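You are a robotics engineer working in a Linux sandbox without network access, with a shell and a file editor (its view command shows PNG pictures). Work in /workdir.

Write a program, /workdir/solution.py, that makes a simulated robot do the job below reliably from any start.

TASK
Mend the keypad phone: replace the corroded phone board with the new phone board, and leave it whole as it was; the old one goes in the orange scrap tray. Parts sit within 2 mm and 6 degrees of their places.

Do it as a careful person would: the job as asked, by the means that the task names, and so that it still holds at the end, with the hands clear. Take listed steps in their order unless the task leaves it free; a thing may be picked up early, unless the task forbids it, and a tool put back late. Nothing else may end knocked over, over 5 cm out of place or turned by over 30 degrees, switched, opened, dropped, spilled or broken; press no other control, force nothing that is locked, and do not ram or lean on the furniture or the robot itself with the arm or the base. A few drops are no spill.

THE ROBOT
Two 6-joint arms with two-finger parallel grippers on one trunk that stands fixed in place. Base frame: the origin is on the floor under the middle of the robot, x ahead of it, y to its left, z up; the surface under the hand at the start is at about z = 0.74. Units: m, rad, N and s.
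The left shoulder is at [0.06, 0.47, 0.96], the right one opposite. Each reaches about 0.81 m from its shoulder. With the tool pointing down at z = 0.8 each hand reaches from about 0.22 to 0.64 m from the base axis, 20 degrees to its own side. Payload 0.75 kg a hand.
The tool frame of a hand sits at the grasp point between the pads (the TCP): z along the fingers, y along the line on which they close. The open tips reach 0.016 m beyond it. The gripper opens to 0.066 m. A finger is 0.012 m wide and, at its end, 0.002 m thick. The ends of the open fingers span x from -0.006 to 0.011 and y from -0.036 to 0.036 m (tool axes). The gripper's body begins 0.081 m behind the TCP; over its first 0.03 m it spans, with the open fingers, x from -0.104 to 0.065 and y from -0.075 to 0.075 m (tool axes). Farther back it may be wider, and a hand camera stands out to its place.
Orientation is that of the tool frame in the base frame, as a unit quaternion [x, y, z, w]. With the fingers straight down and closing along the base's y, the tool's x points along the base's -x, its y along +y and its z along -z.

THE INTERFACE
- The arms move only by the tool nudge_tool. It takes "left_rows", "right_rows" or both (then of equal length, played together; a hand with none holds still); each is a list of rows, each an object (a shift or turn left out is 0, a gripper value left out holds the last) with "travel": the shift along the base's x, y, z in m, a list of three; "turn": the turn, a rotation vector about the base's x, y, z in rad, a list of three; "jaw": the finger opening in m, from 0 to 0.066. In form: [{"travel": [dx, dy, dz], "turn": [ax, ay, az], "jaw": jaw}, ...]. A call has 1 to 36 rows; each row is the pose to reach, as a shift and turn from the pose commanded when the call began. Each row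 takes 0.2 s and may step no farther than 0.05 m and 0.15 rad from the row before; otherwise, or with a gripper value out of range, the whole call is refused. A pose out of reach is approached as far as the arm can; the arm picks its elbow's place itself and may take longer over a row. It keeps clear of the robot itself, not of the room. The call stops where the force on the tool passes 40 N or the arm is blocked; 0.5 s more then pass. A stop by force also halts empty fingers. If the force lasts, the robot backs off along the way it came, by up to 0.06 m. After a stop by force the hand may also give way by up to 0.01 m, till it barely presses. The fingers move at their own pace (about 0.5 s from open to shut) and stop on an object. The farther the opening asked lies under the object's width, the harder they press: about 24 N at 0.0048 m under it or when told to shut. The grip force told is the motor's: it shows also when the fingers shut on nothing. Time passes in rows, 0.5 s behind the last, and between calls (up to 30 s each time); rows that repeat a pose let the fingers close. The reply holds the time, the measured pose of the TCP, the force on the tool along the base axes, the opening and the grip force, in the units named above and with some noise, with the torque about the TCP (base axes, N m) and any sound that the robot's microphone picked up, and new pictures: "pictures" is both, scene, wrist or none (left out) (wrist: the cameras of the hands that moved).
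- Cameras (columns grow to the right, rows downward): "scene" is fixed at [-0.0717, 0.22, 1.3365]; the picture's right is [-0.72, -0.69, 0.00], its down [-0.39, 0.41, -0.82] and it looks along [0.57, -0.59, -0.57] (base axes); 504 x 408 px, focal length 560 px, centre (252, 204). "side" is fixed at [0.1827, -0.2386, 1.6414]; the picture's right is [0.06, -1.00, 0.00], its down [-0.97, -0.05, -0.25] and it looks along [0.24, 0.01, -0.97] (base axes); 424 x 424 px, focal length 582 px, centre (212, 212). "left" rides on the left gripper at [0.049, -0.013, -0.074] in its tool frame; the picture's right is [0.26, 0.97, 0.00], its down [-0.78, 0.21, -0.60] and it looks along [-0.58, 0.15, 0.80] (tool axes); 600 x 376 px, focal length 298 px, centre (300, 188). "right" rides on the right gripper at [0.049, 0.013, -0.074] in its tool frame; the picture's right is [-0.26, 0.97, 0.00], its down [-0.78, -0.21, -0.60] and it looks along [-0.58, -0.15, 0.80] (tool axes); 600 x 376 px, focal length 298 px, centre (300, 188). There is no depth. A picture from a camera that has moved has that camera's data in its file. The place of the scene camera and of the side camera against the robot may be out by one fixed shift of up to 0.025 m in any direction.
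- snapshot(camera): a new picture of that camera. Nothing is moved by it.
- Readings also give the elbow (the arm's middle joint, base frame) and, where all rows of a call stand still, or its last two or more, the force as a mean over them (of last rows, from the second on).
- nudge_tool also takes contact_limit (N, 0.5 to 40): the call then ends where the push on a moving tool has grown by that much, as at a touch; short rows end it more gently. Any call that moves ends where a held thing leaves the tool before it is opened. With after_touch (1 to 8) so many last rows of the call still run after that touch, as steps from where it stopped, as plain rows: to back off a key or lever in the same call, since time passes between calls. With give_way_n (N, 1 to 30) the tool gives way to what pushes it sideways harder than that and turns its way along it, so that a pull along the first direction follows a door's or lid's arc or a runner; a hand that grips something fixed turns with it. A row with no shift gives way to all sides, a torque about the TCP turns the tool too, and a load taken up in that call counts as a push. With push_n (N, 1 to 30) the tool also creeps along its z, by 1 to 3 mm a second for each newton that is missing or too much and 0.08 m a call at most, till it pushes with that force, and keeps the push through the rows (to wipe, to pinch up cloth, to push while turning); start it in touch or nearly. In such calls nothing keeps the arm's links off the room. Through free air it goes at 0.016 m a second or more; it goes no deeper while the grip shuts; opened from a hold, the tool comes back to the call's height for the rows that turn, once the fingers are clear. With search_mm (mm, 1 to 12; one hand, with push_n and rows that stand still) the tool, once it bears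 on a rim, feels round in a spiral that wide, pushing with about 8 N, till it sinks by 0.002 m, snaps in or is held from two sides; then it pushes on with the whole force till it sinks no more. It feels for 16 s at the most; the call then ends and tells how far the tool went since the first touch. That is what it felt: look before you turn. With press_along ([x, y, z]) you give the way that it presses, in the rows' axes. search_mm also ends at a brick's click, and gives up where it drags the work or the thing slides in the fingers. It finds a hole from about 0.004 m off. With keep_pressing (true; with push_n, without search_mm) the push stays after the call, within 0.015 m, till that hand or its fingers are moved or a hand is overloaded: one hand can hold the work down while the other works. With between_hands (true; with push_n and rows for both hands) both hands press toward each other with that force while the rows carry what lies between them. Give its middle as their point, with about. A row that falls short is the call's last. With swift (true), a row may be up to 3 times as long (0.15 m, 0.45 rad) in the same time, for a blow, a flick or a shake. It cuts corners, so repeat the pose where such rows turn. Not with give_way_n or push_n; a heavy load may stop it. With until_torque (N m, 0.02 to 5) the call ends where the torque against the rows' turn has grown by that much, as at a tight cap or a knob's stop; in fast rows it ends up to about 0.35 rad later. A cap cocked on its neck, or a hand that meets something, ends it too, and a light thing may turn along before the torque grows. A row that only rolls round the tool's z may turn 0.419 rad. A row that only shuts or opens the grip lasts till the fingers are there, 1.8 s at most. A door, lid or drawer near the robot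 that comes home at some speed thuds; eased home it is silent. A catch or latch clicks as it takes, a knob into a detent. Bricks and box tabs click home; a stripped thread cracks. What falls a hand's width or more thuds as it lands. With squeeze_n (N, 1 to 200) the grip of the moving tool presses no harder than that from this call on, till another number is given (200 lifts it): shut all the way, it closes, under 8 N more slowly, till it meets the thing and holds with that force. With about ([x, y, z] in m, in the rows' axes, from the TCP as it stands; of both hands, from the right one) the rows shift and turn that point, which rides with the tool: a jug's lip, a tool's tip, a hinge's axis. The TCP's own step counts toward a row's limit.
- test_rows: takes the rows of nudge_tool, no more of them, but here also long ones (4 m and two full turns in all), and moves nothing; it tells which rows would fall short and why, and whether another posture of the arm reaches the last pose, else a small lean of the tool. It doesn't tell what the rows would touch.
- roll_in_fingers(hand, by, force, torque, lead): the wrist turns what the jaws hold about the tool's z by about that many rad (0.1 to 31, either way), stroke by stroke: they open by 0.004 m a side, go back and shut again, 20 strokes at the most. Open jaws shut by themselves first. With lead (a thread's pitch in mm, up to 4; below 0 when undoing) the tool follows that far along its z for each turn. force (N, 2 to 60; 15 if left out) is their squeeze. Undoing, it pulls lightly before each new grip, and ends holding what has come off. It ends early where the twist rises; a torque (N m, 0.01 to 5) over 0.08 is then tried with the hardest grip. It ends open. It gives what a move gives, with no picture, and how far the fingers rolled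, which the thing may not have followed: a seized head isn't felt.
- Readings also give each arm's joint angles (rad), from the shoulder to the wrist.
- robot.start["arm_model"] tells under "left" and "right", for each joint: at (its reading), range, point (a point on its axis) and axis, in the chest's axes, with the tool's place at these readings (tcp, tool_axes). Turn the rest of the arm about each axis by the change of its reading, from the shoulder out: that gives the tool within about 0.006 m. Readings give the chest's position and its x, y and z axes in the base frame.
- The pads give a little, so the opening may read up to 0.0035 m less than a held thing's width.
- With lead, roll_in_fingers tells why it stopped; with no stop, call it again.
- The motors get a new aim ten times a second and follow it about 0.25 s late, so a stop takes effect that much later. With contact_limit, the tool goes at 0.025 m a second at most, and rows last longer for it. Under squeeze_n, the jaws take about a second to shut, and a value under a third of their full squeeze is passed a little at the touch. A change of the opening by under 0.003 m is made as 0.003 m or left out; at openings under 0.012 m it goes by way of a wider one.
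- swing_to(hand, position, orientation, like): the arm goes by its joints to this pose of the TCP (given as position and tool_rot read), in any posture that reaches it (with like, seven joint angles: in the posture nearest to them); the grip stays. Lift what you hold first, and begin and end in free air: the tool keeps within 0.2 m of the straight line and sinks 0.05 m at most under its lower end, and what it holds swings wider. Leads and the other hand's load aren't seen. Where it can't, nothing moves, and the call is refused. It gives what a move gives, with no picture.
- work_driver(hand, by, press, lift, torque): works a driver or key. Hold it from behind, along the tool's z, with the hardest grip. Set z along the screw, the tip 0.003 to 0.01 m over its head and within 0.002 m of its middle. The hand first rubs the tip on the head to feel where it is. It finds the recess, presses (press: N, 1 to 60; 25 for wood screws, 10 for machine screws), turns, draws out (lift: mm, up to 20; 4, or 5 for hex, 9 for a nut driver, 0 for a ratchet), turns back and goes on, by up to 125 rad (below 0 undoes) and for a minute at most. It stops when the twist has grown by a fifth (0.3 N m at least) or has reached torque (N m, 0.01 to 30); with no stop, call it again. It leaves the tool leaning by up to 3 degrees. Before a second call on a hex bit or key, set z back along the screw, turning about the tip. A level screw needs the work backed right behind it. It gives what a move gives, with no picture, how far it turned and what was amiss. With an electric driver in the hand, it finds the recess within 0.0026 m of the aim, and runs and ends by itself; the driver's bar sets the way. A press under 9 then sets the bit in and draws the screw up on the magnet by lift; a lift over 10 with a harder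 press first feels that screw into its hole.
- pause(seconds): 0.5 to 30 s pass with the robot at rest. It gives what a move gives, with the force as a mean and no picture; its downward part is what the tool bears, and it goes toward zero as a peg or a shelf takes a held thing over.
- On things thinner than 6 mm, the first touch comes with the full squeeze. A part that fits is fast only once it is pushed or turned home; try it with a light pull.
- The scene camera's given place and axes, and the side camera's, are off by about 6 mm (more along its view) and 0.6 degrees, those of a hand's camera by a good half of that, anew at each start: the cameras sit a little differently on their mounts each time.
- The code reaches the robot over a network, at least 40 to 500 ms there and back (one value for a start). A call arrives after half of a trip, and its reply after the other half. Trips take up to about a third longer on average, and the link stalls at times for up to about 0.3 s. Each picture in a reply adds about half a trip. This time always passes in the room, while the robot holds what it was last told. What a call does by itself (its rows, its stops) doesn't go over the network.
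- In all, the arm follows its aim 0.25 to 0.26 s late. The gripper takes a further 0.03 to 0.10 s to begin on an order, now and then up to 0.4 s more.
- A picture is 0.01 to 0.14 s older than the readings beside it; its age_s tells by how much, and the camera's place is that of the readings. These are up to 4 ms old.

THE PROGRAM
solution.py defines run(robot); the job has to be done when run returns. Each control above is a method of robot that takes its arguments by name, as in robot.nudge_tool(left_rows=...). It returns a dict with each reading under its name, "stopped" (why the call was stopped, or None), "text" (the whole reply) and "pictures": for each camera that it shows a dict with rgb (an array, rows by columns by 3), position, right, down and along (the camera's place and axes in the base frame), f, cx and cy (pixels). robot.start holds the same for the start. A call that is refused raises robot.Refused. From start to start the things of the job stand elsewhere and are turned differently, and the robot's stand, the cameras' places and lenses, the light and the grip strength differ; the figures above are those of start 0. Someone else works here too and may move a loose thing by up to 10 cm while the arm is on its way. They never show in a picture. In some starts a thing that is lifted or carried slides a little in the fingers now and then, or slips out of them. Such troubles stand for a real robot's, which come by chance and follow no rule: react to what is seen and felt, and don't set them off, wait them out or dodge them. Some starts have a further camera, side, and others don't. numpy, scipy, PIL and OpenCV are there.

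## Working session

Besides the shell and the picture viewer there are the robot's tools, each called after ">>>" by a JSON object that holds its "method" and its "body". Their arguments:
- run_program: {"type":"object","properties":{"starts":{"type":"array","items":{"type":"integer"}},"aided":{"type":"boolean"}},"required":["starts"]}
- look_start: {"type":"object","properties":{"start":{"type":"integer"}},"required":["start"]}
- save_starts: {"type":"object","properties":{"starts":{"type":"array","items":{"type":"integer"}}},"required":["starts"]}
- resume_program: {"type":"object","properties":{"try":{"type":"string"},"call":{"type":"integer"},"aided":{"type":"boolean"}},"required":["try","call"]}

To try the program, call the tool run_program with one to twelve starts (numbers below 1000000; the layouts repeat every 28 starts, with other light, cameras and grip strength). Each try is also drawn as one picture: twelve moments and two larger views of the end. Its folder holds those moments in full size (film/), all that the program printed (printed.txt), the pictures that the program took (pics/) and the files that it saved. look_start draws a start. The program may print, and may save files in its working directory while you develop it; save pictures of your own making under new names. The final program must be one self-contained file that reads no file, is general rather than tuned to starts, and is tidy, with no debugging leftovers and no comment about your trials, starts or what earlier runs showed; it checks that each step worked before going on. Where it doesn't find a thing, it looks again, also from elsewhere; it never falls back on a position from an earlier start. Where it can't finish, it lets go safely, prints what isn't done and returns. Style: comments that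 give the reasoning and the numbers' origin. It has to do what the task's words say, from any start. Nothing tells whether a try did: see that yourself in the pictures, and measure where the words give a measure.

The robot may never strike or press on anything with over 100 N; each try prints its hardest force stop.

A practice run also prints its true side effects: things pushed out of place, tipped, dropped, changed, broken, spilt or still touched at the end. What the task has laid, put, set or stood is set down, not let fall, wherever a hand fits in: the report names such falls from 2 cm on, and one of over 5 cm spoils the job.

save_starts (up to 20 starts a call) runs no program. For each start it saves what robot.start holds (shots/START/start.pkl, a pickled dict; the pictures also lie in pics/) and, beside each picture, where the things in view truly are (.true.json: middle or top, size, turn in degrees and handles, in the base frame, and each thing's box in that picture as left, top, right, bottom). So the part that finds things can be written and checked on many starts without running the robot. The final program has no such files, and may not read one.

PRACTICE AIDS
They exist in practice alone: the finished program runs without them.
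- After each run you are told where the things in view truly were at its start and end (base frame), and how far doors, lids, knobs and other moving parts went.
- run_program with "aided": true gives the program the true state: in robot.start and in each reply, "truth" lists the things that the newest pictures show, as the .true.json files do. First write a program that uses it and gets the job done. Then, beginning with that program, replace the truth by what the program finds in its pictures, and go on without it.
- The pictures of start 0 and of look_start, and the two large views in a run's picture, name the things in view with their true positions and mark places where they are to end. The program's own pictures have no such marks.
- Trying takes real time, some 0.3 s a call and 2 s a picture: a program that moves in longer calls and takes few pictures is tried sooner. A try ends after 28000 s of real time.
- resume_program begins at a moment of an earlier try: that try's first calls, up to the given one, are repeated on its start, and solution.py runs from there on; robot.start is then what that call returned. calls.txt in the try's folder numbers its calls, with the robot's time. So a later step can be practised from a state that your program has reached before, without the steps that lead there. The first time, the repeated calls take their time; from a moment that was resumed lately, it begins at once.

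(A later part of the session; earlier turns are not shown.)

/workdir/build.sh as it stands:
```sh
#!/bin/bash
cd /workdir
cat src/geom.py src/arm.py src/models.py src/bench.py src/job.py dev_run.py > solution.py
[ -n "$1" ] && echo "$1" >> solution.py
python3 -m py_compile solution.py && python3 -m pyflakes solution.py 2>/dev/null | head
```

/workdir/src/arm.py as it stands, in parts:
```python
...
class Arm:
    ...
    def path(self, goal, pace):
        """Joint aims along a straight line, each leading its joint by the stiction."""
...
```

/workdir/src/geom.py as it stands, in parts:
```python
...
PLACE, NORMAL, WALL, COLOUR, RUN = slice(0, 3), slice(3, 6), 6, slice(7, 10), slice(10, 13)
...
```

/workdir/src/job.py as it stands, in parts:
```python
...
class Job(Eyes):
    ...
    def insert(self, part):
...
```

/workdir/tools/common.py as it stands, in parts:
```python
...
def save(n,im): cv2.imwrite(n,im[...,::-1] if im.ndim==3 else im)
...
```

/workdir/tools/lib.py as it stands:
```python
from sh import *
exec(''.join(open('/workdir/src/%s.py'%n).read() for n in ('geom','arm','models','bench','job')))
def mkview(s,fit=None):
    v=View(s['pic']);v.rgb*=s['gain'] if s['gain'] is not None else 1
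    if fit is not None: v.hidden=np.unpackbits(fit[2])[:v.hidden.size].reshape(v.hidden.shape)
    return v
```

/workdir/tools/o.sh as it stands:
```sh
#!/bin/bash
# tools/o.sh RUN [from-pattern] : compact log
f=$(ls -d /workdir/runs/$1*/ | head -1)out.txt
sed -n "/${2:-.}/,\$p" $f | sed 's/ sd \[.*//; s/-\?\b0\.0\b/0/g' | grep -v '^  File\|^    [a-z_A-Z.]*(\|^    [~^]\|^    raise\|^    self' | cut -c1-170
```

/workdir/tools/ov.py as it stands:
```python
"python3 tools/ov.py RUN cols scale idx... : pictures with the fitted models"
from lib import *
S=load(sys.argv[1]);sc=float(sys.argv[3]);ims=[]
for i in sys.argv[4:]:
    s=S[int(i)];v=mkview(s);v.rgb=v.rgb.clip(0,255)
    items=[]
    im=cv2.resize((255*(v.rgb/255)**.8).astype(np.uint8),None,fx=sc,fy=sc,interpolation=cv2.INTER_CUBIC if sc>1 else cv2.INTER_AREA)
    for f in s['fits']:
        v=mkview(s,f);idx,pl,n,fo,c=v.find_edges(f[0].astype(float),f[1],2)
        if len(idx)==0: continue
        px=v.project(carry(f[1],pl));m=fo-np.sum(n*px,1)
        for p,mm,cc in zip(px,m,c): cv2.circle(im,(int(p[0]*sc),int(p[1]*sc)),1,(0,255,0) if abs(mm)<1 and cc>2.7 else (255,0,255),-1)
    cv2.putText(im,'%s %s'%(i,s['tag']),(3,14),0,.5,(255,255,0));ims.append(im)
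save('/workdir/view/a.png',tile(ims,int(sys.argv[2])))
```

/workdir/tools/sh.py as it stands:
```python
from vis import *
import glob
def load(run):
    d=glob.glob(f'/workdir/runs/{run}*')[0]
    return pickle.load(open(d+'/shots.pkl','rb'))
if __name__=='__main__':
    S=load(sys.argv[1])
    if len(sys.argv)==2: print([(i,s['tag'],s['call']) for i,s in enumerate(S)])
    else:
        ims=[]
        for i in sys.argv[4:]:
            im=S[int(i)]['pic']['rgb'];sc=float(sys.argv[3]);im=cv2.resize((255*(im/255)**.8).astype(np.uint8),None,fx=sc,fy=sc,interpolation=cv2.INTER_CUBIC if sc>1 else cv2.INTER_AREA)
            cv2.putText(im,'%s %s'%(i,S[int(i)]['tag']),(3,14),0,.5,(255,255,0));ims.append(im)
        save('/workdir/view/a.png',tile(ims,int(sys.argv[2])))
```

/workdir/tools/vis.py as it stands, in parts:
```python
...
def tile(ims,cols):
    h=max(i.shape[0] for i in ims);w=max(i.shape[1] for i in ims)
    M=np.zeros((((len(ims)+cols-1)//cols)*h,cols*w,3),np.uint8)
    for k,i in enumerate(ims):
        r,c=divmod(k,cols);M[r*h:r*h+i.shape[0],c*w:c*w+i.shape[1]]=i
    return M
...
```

```bash
cd /workdir && tools/o.sh 036 "PRINT" | grep "#\|jaws\|PRINT\|FELT" | grep -v "seek.*BAD" | cut -c1-135 | tail -32; python3 tools/ov.py 036 3 0.8 0 5 6 7 8 9
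```

```text
PRINT c101 a move was stopped in row 6 (right hand): the held thing left the tool; the commanded pose
PRINT c102 the earpiece has slipped out of the fingers
    jaws c103 [-0.3 0 0|0 0.1 -0.1] w 4.1 g 0.1 b -0.4
  #6 c112 seek_by_change<seek<visit earpiece 48 1.00  d [5.5 -1.6 19.6|0 0 -5.0] hand [3.7 2.6 45.0|0 0 5.0]
  #6 c112 seek_by_change<seek<visit earpiece 48 1.00  d [-2.5 0.5 -0.6|0 0 -5.1] hand [0.9 2.9 38.3|0 0 5.1]
  #7 c114 measure<spot<visit earpiece 48 1.00  d [2.0 0 5.2|0 0 -1.8] hand [-3.8 -1.0 28.0|-0.1 0.4 2.1]
  #8 c116 measure<sight<grip earpiece 48 1.00  d [0 -0.1 0.5|0 0 -0.3] hand [1.4 -0.1 7.9|0.1 -0.2 0.4]
  #9 c129 measure<sight<feel_under earpiece 48 1.00  d [-0.3 -0.3 0|0 0 0] hand [-1.6 -1.5 3.9|-0.8 1.6 0]
  FELT -0.2 earpiece
  #10 c134 measure<sight<close_on earpiece 48 1.00  d [-0.2 0.3 0|0 0 -0.1] hand [-0.3 -1.0 0|0.2 0 -0.1]
  #11 c148 measure<sight<close_on earpiece 48 1.00  d [0.1 -0.1 0|0 0 0] hand [0.4 -0.5 0.6|0.3 -0.3 0]
  #12 c162 measure<sight<close_on earpiece 48 1.00  d [-0.1 -0.1 0|0 0 0.1] hand [-0.2 -0.4 0.7|0.5 -0.1 0.1]
  #13 c176 measure<sight<close_on earpiece 48 1.00  d [0.3 0.3 0|0 0 -0.1] hand [-0.1 -0.1 0.8|0.7 -0.2 0.1]
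  #14 c190 measure<sight<close_on earpiece 48 1.00  d [-0.1 0 0|0 0 0] hand [0.2 0.2 0.4|0.8 -0.3 0.1]
    jaws c191 [0.2 -0.2 0|-0.1 0 0] w 15.3 g 8.8 b -0.3
  #15 c194 check_hold<look<remove earpiece 42 1.00  d [0.2 0 0|0 0 0] hand [0.2 0 0.4|0.7 -0.3 0.1]
    jaws c207 [-0.1 0 0.1|-0.1 0 -0.1] w 25.5 g 0.1 b 0
  #16 c209 measure<lay_aside<remove earpiece 48 1.00  d [0.1 -0.3 0|0 0 0.3] hand [-1.9 -1.1 10.0|0.2 0.2 -0.4]
PRINT c213 calls 213 pics 17 117s
```

View /workdir/view/a.png

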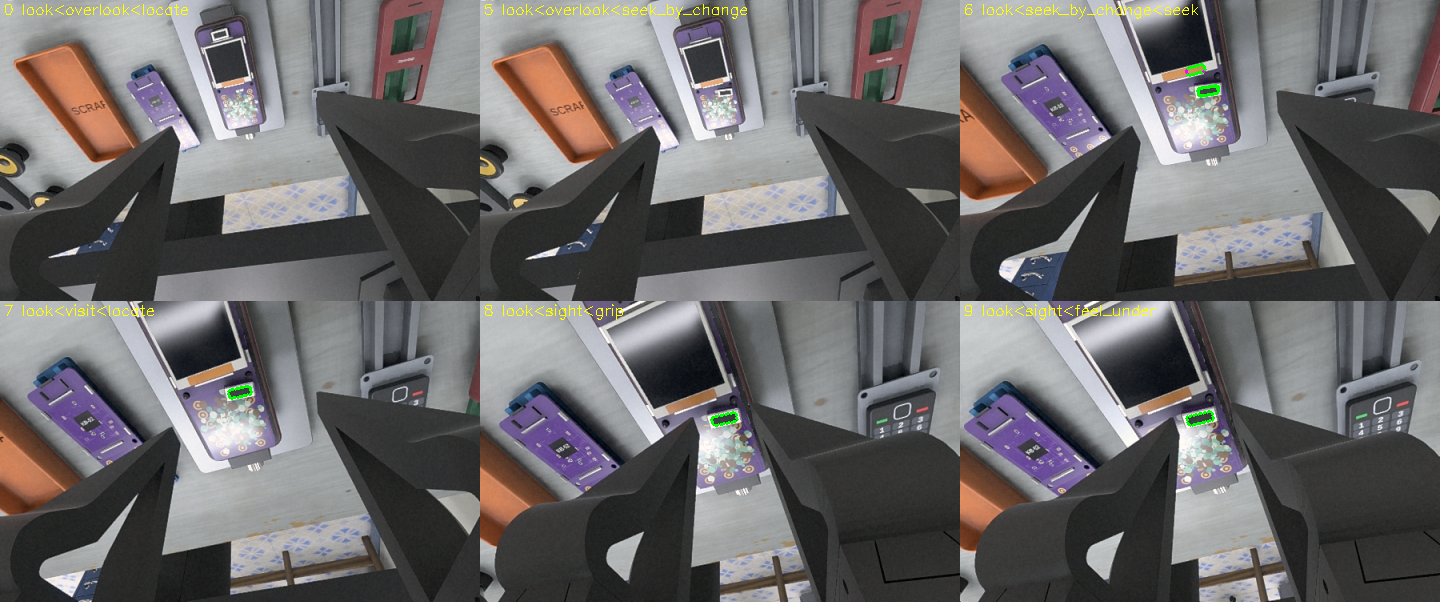

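```bash
cd /workdir && ./build.sh "STOP=3;DROPS={2:np.random.default_rng(os.getpid()).uniform(30,140)}"; cp -r src src_v4
```

```text
(no output)
```

>>> {"method": "run_program", "body": {"starts": [19,20,21,22,23,24]}}

```text
start 19: the program ran to its end; ended at 298 s after 185 calls; force stops 0; side effects: none; picture: runs/037_start19/film.png
truly, at the start (base frame, m): new phone board middle [0.464, -0.145, 0.755], turned -81.0 degrees; small phone screen middle [0.467, -0.245, 0.782], turned -90.0 degrees; black keypad middle [0.418, -0.245, 0.783], turned -90.0 degrees; red front cover middle [0.445, -0.245, 0.78], turned -90.0 degrees; scrap top [0.445, -0.05, 0.744], turned -90.0 degrees; woofer middle [0.315, 0.105, 0.756], turned -90.0 degrees; green parts rest middle [0.43, -0.425, 0.746], turned -90.0 degrees; grey parts rest middle [0.43, -0.35, 0.746], turned -90.0 degrees; woofer middle [0.405, 0.105, 0.756], turned -90.0 degrees; orange scrap tray middle [0.445, -0.05, 0.751], turned -90.0 degrees; phone holder middle [0.445, -0.245, 0.762], turned -90.0 degrees; phone leaflet middle [0.622, -0.217, 0.887], turned -89.0 degrees; grey front panel middle [0.405, 0.197, 0.748], turned -90.0 degrees; tweeter middle [0.49, 0.105, 0.752], turned -90.0 degrees; blue board rest middle [0.463, -0.145, 0.746], turned -81.0 degrees; brown speaker cabinet middle [0.405, 0.3, 0.771], turned -90.0 degrees
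truly, at the end (base frame, m): new phone board middle [0.464, -0.145, 0.755], turned -81.0 degrees; small phone screen middle [0.466, -0.245, 0.782], turned -90.0 degrees; earpiece middle [0.337, -0.288, 0.742], turned -91.0 degrees; black keypad middle [0.381, -0.35, 0.756], turned -91.0 degrees; red front cover middle [0.421, -0.425, 0.758], turned -90.0 degrees; corroded phone board middle [0.445, -0.245, 0.779], turned -90.0 degrees; scrap top [0.445, -0.05, 0.744], turned -90.0 degrees; phone holder middle [0.445, -0.245, 0.762], turned -90.0 degrees; grey parts rest middle [0.43, -0.35, 0.746], turned -90.0 degrees; green parts rest middle [0.43, -0.425, 0.746], turned -90.0 degrees; blue board rest middle [0.463, -0.145, 0.746], turned -81.0 degrees; woofer middle [0.315, 0.105, 0.756], turned -90.0 degrees; brown speaker cabinet middle [0.405, 0.3, 0.771], turned -90.0 degrees; grey front panel middle [0.405, 0.197, 0.748], turned -90.0 degrees; phone leaflet middle [0.622, -0.217, 0.887], turned -89.0 degrees; orange scrap tray middle [0.445, -0.05, 0.751], turned -90.0 degrees
a move was dropped for practice
the earpiece has slipped out of the fingers
the fingers did not close on the earpiece
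the earpiece is not seen in the fingers
calls 185 pics 34 159s

start 20: the program ran to its end; ended at 216 s after 171 calls; force stops 0; side effects: none; picture: runs/037_start20/film.png
truly, at the start (base frame, m): new phone board middle [0.378, -0.145, 0.755], turned -77.0 degrees; small phone screen middle [0.467, -0.245, 0.782], turned -90.0 degrees; black keypad middle [0.418, -0.245, 0.783], turned -90.0 degrees; red front cover middle [0.445, -0.245, 0.78], turned -90.0 degrees; scrap top [0.445, -0.05, 0.744], turned -90.0 degrees; woofer middle [0.315, 0.105, 0.756], turned -90.0 degrees; woofer middle [0.405, 0.105, 0.756], turned -90.0 degrees; orange scrap tray middle [0.445, -0.05, 0.751], turned -90.0 degrees; blue board rest middle [0.377, -0.145, 0.746], turned -77.0 degrees; tweeter middle [0.49, 0.105, 0.752], turned -90.0 degrees; grey front panel middle [0.405, 0.197, 0.748], turned -90.0 degrees; phone holder middle [0.445, -0.245, 0.762], turned -90.0 degrees; green parts rest middle [0.43, -0.425, 0.746], turned -90.0 degrees; grey parts rest middle [0.43, -0.35, 0.746], turned -90.0 degrees; brown speaker cabinet middle [0.405, 0.3, 0.771], turned -90.0 degrees; phone leaflet middle [0.628, -0.27, 0.887], turned -88.0 degrees
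truly, at the end (base frame, m): new phone board middle [0.378, -0.145, 0.755], turned -77.0 degrees; small phone screen middle [0.467, -0.245, 0.782], turned -90.0 degrees; earpiece middle [0.334, -0.287, 0.742], turned -89.0 degrees; black keypad middle [0.381, -0.348, 0.756], turned -90.0 degrees; red front cover middle [0.426, -0.424, 0.758], turned -90.0 degrees; corroded phone board middle [0.446, -0.245, 0.779], turned -90.0 degrees; scrap top [0.445, -0.05, 0.744], turned -90.0 degrees; phone holder middle [0.445, -0.245, 0.762], turned -90.0 degrees; grey parts rest middle [0.43, -0.35, 0.746], turned -90.0 degrees; blue board rest middle [0.377, -0.145, 0.746], turned -77.0 degrees; green parts rest middle [0.43, -0.425, 0.746], turned -90.0 degrees; woofer middle [0.315, 0.105, 0.756], turned -90.0 degrees; phone leaflet middle [0.628, -0.27, 0.887], turned -88.0 degrees; brown speaker cabinet middle [0.405, 0.3, 0.771], turned -90.0 degrees; grey front panel middle [0.405, 0.197, 0.748], turned -90.0 degrees; orange scrap tray middle [0.445, -0.05, 0.751], turned -90.0 degrees
a move was dropped for practice
the earpiece has slipped out of the fingers
calls 171 pics 28 122s

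start 21: the program ran to its end; ended at 1164 s after 640 calls; force stops 0; side effects: none; picture: runs/037_start21/film.png
truly, at the start (base frame, m): new phone board middle [0.471, -0.139, 0.755], turned -94.0 degrees; small phone screen middle [0.467, -0.245, 0.782], turned -90.0 degrees; black keypad middle [0.418, -0.245, 0.783], turned -90.0 degrees; red front cover middle [0.445, -0.245, 0.78], turned -90.0 degrees; scrap top [0.445, -0.05, 0.744], turned -90.0 degrees; woofer middle [0.315, 0.105, 0.756], turned -90.0 degrees; orange scrap tray middle [0.445, -0.05, 0.751], turned -90.0 degrees; woofer middle [0.405, 0.105, 0.756], turned -90.0 degrees; blue board rest middle [0.47, -0.139, 0.746], turned -94.0 degrees; grey parts rest middle [0.43, -0.35, 0.746], turned -90.0 degrees; green parts rest middle [0.43, -0.425, 0.746], turned -90.0 degrees; tweeter middle [0.49, 0.105, 0.752], turned -90.0 degrees; phone holder middle [0.445, -0.245, 0.762], turned -90.0 degrees; grey front panel middle [0.405, 0.197, 0.748], turned -90.0 degrees; phone leaflet middle [0.616, -0.234, 0.887], turned -91.0 degrees; brown speaker cabinet middle [0.405, 0.3, 0.771], turned -90.0 degrees
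truly, at the end (base frame, m): new phone board middle [0.471, -0.139, 0.755], turned -94.0 degrees; small phone screen middle [0.466, -0.245, 0.782], turned -90.0 degrees; black keypad middle [0.382, -0.351, 0.756], turned -90.0 degrees; red front cover middle [0.431, -0.425, 0.758], turned -90.0 degrees; corroded phone board middle [0.445, -0.245, 0.779], turned -90.0 degrees; scrap top [0.445, -0.05, 0.744], turned -90.0 degrees; phone holder middle [0.445, -0.245, 0.762], turned -90.0 degrees; phone leaflet middle [0.616, -0.234, 0.887], turned -91.0 degrees; blue board rest middle [0.47, -0.139, 0.746], turned -94.0 degrees; grey parts rest middle [0.43, -0.35, 0.746], turned -90.0 degrees; orange scrap tray middle [0.445, -0.05, 0.751], turned -90.0 degrees; green parts rest middle [0.43, -0.425, 0.746], turned -90.0 degrees; woofer middle [0.315, 0.105, 0.756], turned -90.0 degrees; brown speaker cabinet middle [0.405, 0.3, 0.771], turned -90.0 degrees; grey front panel middle [0.405, 0.197, 0.748], turned -90.0 degrees; woofer middle [0.405, 0.105, 0.756], turned -90.0 degrees
a move was dropped for practice
the earpiece has slipped out of the fingers
the hand meets nothing where it should
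the overturned earpiece is not seen under the fingers
the earpiece is not seen from near by
the earpiece is not seen from near by
a move was stopped in row 8 (right hand): the force on the tool changed by as much as was 
the earpiece is not seen under the fingers
the earpiece is not seen under the fingers
Stopped: the earpiece is not seen under the fingers
Not done: the new board is not in the phone; the keypad is not in the phone; the front cov
calls 640 pics 130 566s

start 22: the program ran to its end; ended at 378 s after 290 calls; force stops 0; side effects: none; picture: runs/037_start22/film.png
truly, at the start (base frame, m): new phone board middle [0.466, -0.143, 0.755], turned -91.0 degrees; small phone screen middle [0.517, -0.245, 0.782], turned -90.0 degrees; black keypad middle [0.468, -0.245, 0.783], turned -90.0 degrees; red front cover middle [0.495, -0.245, 0.78], turned -90.0 degrees; scrap top [0.495, -0.05, 0.744], turned -90.0 degrees; woofer middle [0.365, 0.105, 0.756], turned -90.0 degrees; woofer middle [0.455, 0.105, 0.756], turned -90.0 degrees; orange scrap tray middle [0.495, -0.05, 0.751], turned -90.0 degrees; blue board rest middle [0.465, -0.143, 0.746], turned -91.0 degrees; phone holder middle [0.495, -0.245, 0.762], turned -90.0 degrees; grey parts rest middle [0.48, -0.35, 0.746], turned -90.0 degrees; tweeter middle [0.54, 0.105, 0.752], turned -90.0 degrees; green parts rest middle [0.48, -0.425, 0.746], turned -90.0 degrees; grey front panel middle [0.455, 0.197, 0.748], turned -90.0 degrees; phone leaflet middle [0.682, -0.185, 0.887], turned -91.0 degrees; brown speaker cabinet middle [0.455, 0.3, 0.771], turned -90.0 degrees
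truly, at the end (base frame, m): new phone board middle [0.466, -0.143, 0.755], turned -91.0 degrees; small phone screen middle [0.517, -0.245, 0.782], turned -90.0 degrees; earpiece middle [0.384, -0.284, 0.742], turned -91.0 degrees; black keypad middle [0.442, -0.329, 0.75], turned -88.0 degrees; red front cover middle [0.471, -0.426, 0.758], turned -90.0 degrees; corroded phone board middle [0.496, -0.245, 0.779], turned -90.0 degrees; scrap top [0.495, -0.05, 0.744], turned -90.0 degrees; phone holder middle [0.495, -0.245, 0.762], turned -90.0 degrees; grey parts rest middle [0.482, -0.355, 0.746], turned -88.0 degrees; blue board rest middle [0.465, -0.143, 0.746], turned -91.0 degrees; green parts rest middle [0.48, -0.425, 0.746], turned -90.0 degrees; woofer middle [0.365, 0.105, 0.756], turned -90.0 degrees; orange scrap tray middle [0.495, -0.05, 0.751], turned -90.0 degrees; phone leaflet middle [0.682, -0.185, 0.887], turned -91.0 degrees; brown speaker cabinet middle [0.455, 0.3, 0.771], turned -90.0 degrees; grey front panel middle [0.455, 0.197, 0.748], turned -90.0 degrees
a move was dropped for practice
the earpiece has slipped out of the fingers
the earpiece is not seen under the fingers
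the hand bears on something
the earpiece is not seen in the fingers
calls 290 pics 46 197s

start 23: the program ran to its end; ended at 335 s after 250 calls; force stops 0; side effects: none; picture: runs/037_start23/film.png
truly, at the start (base frame, m): new phone board middle [0.419, -0.128, 0.755], turned -94.0 degrees; small phone screen middle [0.467, -0.245, 0.782], turned -90.0 degrees; black keypad middle [0.418, -0.245, 0.783], turned -90.0 degrees; red front cover middle [0.445, -0.245, 0.78], turned -90.0 degrees; scrap top [0.445, -0.05, 0.744], turned -90.0 degrees; woofer middle [0.315, 0.105, 0.756], turned -90.0 degrees; orange scrap tray middle [0.445, -0.05, 0.751], turned -90.0 degrees; woofer middle [0.405, 0.105, 0.756], turned -90.0 degrees; blue board rest middle [0.418, -0.128, 0.746], turned -94.0 degrees; green parts rest middle [0.43, -0.425, 0.746], turned -90.0 degrees; grey parts rest middle [0.43, -0.35, 0.746], turned -90.0 degrees; tweeter middle [0.49, 0.105, 0.752], turned -90.0 degrees; phone leaflet middle [0.625, -0.286, 0.887], turned -92.0 degrees; phone holder middle [0.445, -0.245, 0.762], turned -90.0 degrees; grey front panel middle [0.405, 0.197, 0.748], turned -90.0 degrees; brown speaker cabinet middle [0.405, 0.3, 0.771], turned -90.0 degrees
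truly, at the end (base frame, m): new phone board middle [0.419, -0.128, 0.755], turned -94.0 degrees; small phone screen middle [0.466, -0.245, 0.782], turned -90.0 degrees; earpiece middle [0.334, -0.285, 0.742], turned -89.0 degrees; black keypad middle [0.382, -0.348, 0.756], turned -90.0 degrees; red front cover middle [0.416, -0.423, 0.758], turned -90.0 degrees; corroded phone board middle [0.445, -0.245, 0.779], turned -90.0 degrees; scrap top [0.445, -0.05, 0.744], turned -90.0 degrees; phone holder middle [0.445, -0.245, 0.762], turned -90.0 degrees; grey parts rest middle [0.43, -0.35, 0.746], turned -90.0 degrees; green parts rest middle [0.43, -0.425, 0.746], turned -90.0 degrees; blue board rest middle [0.418, -0.128, 0.746], turned -94.0 degrees; woofer middle [0.315, 0.105, 0.756], turned -90.0 degrees; brown speaker cabinet middle [0.405, 0.3, 0.771], turned -90.0 degrees; phone leaflet middle [0.625, -0.286, 0.887], turned -92.0 degrees; grey front panel middle [0.405, 0.197, 0.748], turned -90.0 degrees; orange scrap tray middle [0.445, -0.05, 0.751], turned -90.0 degrees
a move was dropped for practice
the earpiece has slipped out of the fingers
calls 250 pics 34 176s

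start 24: the program ran to its end; ended at 265 s after 163 calls; force stops 0; side effects: none; picture: runs/037_start24/film.png
truly, at the start (base frame, m): new phone board middle [0.468, -0.15, 0.755], turned -89.0 degrees; small phone screen middle [0.467, -0.245, 0.782], turned -90.0 degrees; black keypad middle [0.418, -0.245, 0.783], turned -90.0 degrees; red front cover middle [0.445, -0.245, 0.78], turned -90.0 degrees; scrap top [0.445, -0.05, 0.744], turned -90.0 degrees; woofer middle [0.315, 0.105, 0.756], turned -90.0 degrees; woofer middle [0.405, 0.105, 0.756], turned -90.0 degrees; grey parts rest middle [0.43, -0.35, 0.746], turned -90.0 degrees; green parts rest middle [0.43, -0.425, 0.746], turned -90.0 degrees; orange scrap tray middle [0.445, -0.05, 0.751], turned -90.0 degrees; phone holder middle [0.445, -0.245, 0.762], turned -90.0 degrees; grey front panel middle [0.405, 0.197, 0.748], turned -90.0 degrees; phone leaflet middle [0.616, -0.264, 0.887], turned -91.0 degrees; tweeter middle [0.49, 0.105, 0.752], turned -90.0 degrees; blue board rest middle [0.467, -0.15, 0.746], turned -89.0 degrees; brown speaker cabinet middle [0.405, 0.3, 0.771], turned -90.0 degrees
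truly, at the end (base frame, m): new phone board middle [0.468, -0.15, 0.755], turned -89.0 degrees; small phone screen middle [0.467, -0.245, 0.782], turned -90.0 degrees; earpiece middle [0.336, -0.287, 0.742], turned -91.0 degrees; black keypad middle [0.381, -0.349, 0.756], turned -90.0 degrees; red front cover middle [0.42, -0.425, 0.758], turned -90.0 degrees; corroded phone board middle [0.446, -0.245, 0.779], turned -90.0 degrees; scrap top [0.445, -0.05, 0.744], turned -90.0 degrees; phone holder middle [0.445, -0.245, 0.762], turned -90.0 degrees; grey parts rest middle [0.43, -0.35, 0.746], turned -90.0 degrees; green parts rest middle [0.43, -0.425, 0.746], turned -90.0 degrees; blue board rest middle [0.467, -0.15, 0.746], turned -89.0 degrees; phone leaflet middle [0.616, -0.264, 0.887], turned -91.0 degrees; woofer middle [0.315, 0.105, 0.756], turned -90.0 degrees; brown speaker cabinet middle [0.405, 0.3, 0.771], turned -90.0 degrees; grey front panel middle [0.405, 0.197, 0.748], turned -90.0 degrees; orange scrap tray middle [0.445, -0.05, 0.751], turned -90.0 degrees
a move was dropped for practice
the earpiece has slipped out of the fingers
calls 163 pics 29 141s
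```

```bash
cd /workdir && cat > tools/r.sh <<'E'
#!/bin/bash
# tools/r.sh RUN : what happened after the first trouble
tools/o.sh $1 "${2:-PRINT}" | grep "#\|jaws\|PRINT\|FELT\|DROP\|STEP" | grep -v "seek.*BAD" | sed 's/measure<//; s/ d \[[^]]*\]//' | cut -c1-${3:-105}
E
chmod +x tools/r.sh; grep DROP runs/037*/out.txt; tools/r.sh 037_start21 | head -40; tools/r.sh 037_start22 | head -30
```

```text
runs/037_start19/out.txt:DROP earpiece 0.1232864044637996
runs/037_start20/out.txt:DROP earpiece 0.03080970400725237
runs/037_start21/out.txt:DROP earpiece 0.11827765718007309
runs/037_start22/out.txt:DROP earpiece 0.12641205226629196
runs/037_start23/out.txt:DROP earpiece 0.0373041196274121
runs/037_start24/out.txt:DROP earpiece 0.07312841249502847
PRINT c145 a move was dropped for practice
PRINT c146 the earpiece has slipped out of the fingers
    jaws c147 [0.3 -0.8 0.1|-0.2 -0.1 0] w 4.0 g 0.1 b -0.3
  #25 c158 seek_by_change<seek<visit earpiece 41 0.85  hand [-21.3 -28.0 43.8|0.4 -0.1 -89.7]
  #26 c163 spot<visit earpiece 39 0.81 BAD hand [-3.9 -0.7 24.5|-0.5 -0.3 178.9]
  #28 c173 seek_by_change<seek<visit overturned earpiece 67 0.84  hand [5.8 -19.3 19.3|0 0 -1.6]
  #29 c178 spot<visit overturned earpiece 66 0.82  hand [-9.1 -8.9 14.1|0 0.5 -7.3]
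  #30 c180 sight<grip overturned earpiece 69 0.86  hand [3.2 2.2 3.5|0 -0.4 5.3]
PRINT c196 the hand meets nothing where it should
    jaws c198 [0.2 0 0.1|0 0 0] w 25.6 g 0.1 b -0.5
  #32 c210 seek_by_change<seek<visit overturned earpiece 70 0.88  hand [7.9 -19.5 20.5|0.1 -0.1 -1.6]
  #33 c215 spot<visit overturned earpiece 57 0.71 BAD hand [-0.4 -12.5 11.6|-0.1 0.3 -4.6]
  #36 c228 seek_by_change<seek<visit earpiece 43 0.90  hand [21.4 26.6 43.6|0 0.1 -89.7]
  #37 c233 spot<visit earpiece 33 0.69 BAD hand [1.5 16.8 35.6|0.3 -0.8 178.6]
  #40 c245 seek_by_change<seek<visit earpiece 42 0.88  hand [-21.0 -28.8 46.2|-0.3 0 89.9]
  #41 c250 spot<visit earpiece 38 0.79 BAD hand [-12.1 1.9 2.8|0.1 0.1 179.0]
  #44 c262 seek_by_change<seek<visit earpiece 41 0.85  hand [19.2 28.6 45.6|0 0.1 89.5]
  #45 c267 spot<visit earpiece 26 0.54 BAD hand [1.1 -1.5 39.5|0.3 0.1 -0.7]
  #47 c277 seek_by_change<seek<visit overturned earpiece 68 0.85  hand [6.3 -17.1 21.1|-0.2 0.1 -1.5]
  #48 c282 spot<visit overturned earpiece 67 0.84  hand [4.4 -7.3 5.6|-0.2 0.5 6.1]
  #49 c284 sight<grip overturned earpiece 60 0.75 BAD hand [-0.9 -1.2 14.3|-0.3 0.2 0.3]
PRINT c284 the overturned earpiece is not seen under the fingers
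    jaws c286 [-0.1 -0.2 0|0 0.1 0] w 25.2 g 0.1 b 0
  #52 c300 seek_by_change<seek<visit earpiece 41 0.85  hand [-21.0 -27.4 45.4|-0.2 -0.1 89.7]
  #53 c305 spot<visit earpiece 40 0.83 BAD hand [-11.9 1.7 3.7|-0.6 0.1 178.8]
  #56 c321 seek_by_change<seek<visit earpiece 43 0.90  hand [20.7 27.2 45.2|0.1 0 -90.0]
  #57 c326 spot<visit earpiece 26 0.54 BAD hand [-0.7 -0.9 34.1|0.2 -0.7 179.0]
  #62 c346 spot<seek earpiece 42 0.88  hand [2.2 16.3 98.9|-0.4 4.8 179.3]
  #63 c349 spot<visit earpiece 27 0.56 BAD hand [6.8 4.6 49.8|0.2 0.2 -9.3]
  #65 c360 seek_by_change<seek<visit earpiece 41 0.85  hand [10.2 -30.4 74.9|-0.1 0.1 89.2]
  #66 c365 spot<visit earpiece 35 0.73 BAD hand [0.6 -7.4 63.3|0.2 0.2 -0.7]
  #69 c377 seek_by_change<seek<visit earpiece 43 0.90  hand [20.7 28.2 45.1|-0.1 0.4 -90.3]
  #70 c382 spot<visit earpiece 26 0.54 BAD hand [1.3 -2.1 36.1|-0.2 0 179.2]
  #73 c395 seek_by_change<seek<visit earpiece 41 0.85  hand [19.5 25.2 45.6|0.1 0 90.1]
PRINT c395 the earpiece is not seen from near by
    jaws c397 [0 0.3 0.2|0 0 0] w 65.6 g 0.1 b -0.4
  #75 c406 seek_by_change<seek<visit overturned earpiece 71 0.89  hand [6.8 -19.4 19.8|0.1 0 -1.3]
  #76 c411 spot<visit overturned earpiece 55 0.69 BAD hand [-15.5 -7.9 20.2|-0.2 -0.1 -1.9]
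  #78 c422 seek_by_change<seek<visit earpiece 41 0.85  hand [9.5 -31.6 68.3|0.1 0.1 89.7]
  #79 c427 spot<visit earpiece 39 0.81 BAD hand [0.2 -7.3 62.5|-0.3 0.1 -0.3]
PRINT c170 a move was dropped for practice
PRINT c171 the earpiece has slipped out of the fingers
    jaws c172 [0.1 0.1 0.2|0.1 -0.1 0] w 4.0 g 0.1 b -0.5
  #29 c182 seek_by_change<seek<visit earpiece 48 1.00  hand [18.9 3.0 76.7|0.2 0.1 -3.5]
  #29 c182 seek_by_change<seek<visit earpiece 48 1.00  hand [17.7 3.4 73.6|0.2 0.1 -3.3]
  #30 c184 spot<visit earpiece 48 1.00  hand [1.9 0.3 67.3|0.1 -0.1 -1.2]
  #31 c186 sight<grip earpiece 48 1.00  hand [-6.0 1.4 0.4|-0.1 0.2 -1.9]
  #32 c195 sight<feel_under earpiece 25 0.61 BAD hand [-8.0 7.0 1.5|-0.2 0.5 6.2]
PRINT c195 the earpiece is not seen under the fingers
    jaws c197 [-0.1 0 0.1|0 0 0] w 24.8 g 0 b -0.4
  #34 c207 seek_by_change<seek<visit earpiece 48 1.00  hand [14.2 -14.0 78.6|-0.2 -0.1 -1.5]
  #34 c207 seek_by_change<seek<visit earpiece 48 1.00  hand [12.9 -13.4 75.0|-0.2 -0.1 -1.4]
  #34 c207 seek_by_change<seek<visit earpiece 42 0.88  hand [10.0 7.4 31.9|0.2 0 -89.4]
  #35 c209 spot<visit earpiece 48 1.00  hand [1.2 0.2 70.5|-0.1 0.3 -0.4]
  #36 c211 sight<grip earpiece 43 0.90  hand [-0.8 0 7.9|-0.3 -0.2 -2.0]
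PRINT c211 the hand bears on something
    jaws c213 [0.3 -0.3 0.1|0 0 -0.1] w 23.8 g 0.1 b -0.2
  #38 c223 seek_by_change<seek<visit earpiece 48 1.00  hand [13.5 -11.1 77.6|0.1 -0.1 -1.5]
  #38 c223 seek_by_change<seek<visit earpiece 48 1.00  hand [12.5 -10.6 74.7|0.1 -0.1 -1.5]
  #39 c228 spot<visit earpiece 48 1.00  hand [-0.9 -0.6 69.2|-0.1 0 -90.2]
  #40 c230 sight<grip earpiece 48 1.00  hand [-0.6 -0.7 5.6|-0.7 -0.1 -90.2]
  #41 c237 sight<feel_under earpiece 43 0.90  hand [-0.1 0.2 3.7|-1.7 0.6 -90.0]
  FELT 1.0 earpiece
  #42 c252 sight<close_on earpiece 46 0.96  hand [-0.1 0.1 0.5|0.7 0 -90.0]
  #43 c266 sight<close_on earpiece 48 1.00  hand [-0.4 0.3 0.3|0.8 0 -90.1]
    jaws c267 [0.1 0.1 0|0 0 0] w 7.0 g 22.4 b -0.2
  #44 c270 check_hold<look<remove earpiece 11 0.79 BAD hand [-0.6 -1.0 0.3|0.8 0 -90.0]
  #44 c270 check_hold<look<remove earpiece 14 0.70 BAD hand [-1.4 13.8 0.3|0.8 0 -85.5]
PRINT c270 the earpiece is not seen in the fingers
    jaws c284 [0 0.1 0.1|0 0 0] w 16.9 g 0 b 0
```

```bash
cd /workdir && python3 - <<'E'
import sys;sys.path.insert(0,'tools')
from lib import *
ims=[]
for run,idx in (('037_start21',(24,25,29)),('037_start22',(28,30,31,32,36,44)),('037_start19',(25,29,30))):
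    S=load(run)
    for i in idx:
        s=S[i];v=mkview(s);im=(255*(v.rgb.clip(0,255)/255)**.8).astype(np.uint8)[:260,80:520].copy()
        im=cv2.resize(im,None,fx=1.15,fy=1.15,interpolation=cv2.INTER_CUBIC)
        cv2.putText(im,'%s %d %s'%(run[-2:],i,s['tag']),(3,14),0,.5,(255,255,0));ims.append(im)
save('/workdir/view/a.png',tile(ims,3))
E
tools/r.sh 037_start19 | head -20
```

```text
PRINT c96 a move was dropped for practice
PRINT c97 the earpiece has slipped out of the fingers
    jaws c98 [0.5 0.1 0|0.1 -0.2 0] w 4.1 g 0.1 b -0.2
  #21 c108 seek_by_change<seek<visit earpiece 48 1.00  hand [17.2 17.1 80.8|-0.1 0 46.5]
  #21 c108 seek_by_change<seek<visit earpiece 48 1.00  hand [14.4 16.8 75.7|-0.1 0 50.3]
  #22 c110 spot<visit earpiece 48 1.00  hand [-1.1 -2.2 70.0|-2.5 1.0 0.9]
  #23 c112 sight<grip earpiece 48 1.00  hand [1.0 -1.2 4.8|-0.2 -0.3 0]
  #24 c117 sight<feel_under earpiece 42 0.88  hand [-3.0 3.1 2.5|0.1 0.3 0.3]
  FELT 6.7 earpiece
  #25 c126 sight<close_on earpiece 42 0.88  hand [0.2 0.2 0.3|0 0.1 -0.1]
    jaws c127 [-0.1 0.4 0|0 0 -0.1] w 0.8 g 0.1 b 0.1
PRINT c127 the fingers did not close on the earpiece
    jaws c129 [0.3 -0.2 0.1|-0.1 -0.1 0] w 3.6 g 0.1 b -0.2
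  #27 c138 seek_by_change<seek<visit earpiece 48 1.00  hand [17.3 15.8 81.7|-0.1 0.2 46.4]
  #27 c138 seek_by_change<seek<visit earpiece 48 1.00  hand [14.7 15.9 77.5|-0.1 0.2 50.5]
  #28 c143 spot<visit earpiece 48 1.00  hand [-1.9 -0.2 66.8|0.3 -0.2 91.9]
  #29 c145 sight<grip earpiece 48 1.00  hand [-0.4 -0.4 7.6|-0.3 0.3 90.0]
  #30 c155 sight<feel_under earpiece 48 1.00  hand [-0.8 -0.6 3.4|-1.1 1.9 90.4]
  FELT -1.8 earpiece
  #31 c164 sight<close_on earpiece 48 1.00  hand [0.2 0.2 -0.1|-0.3 0.1 89.9]
```

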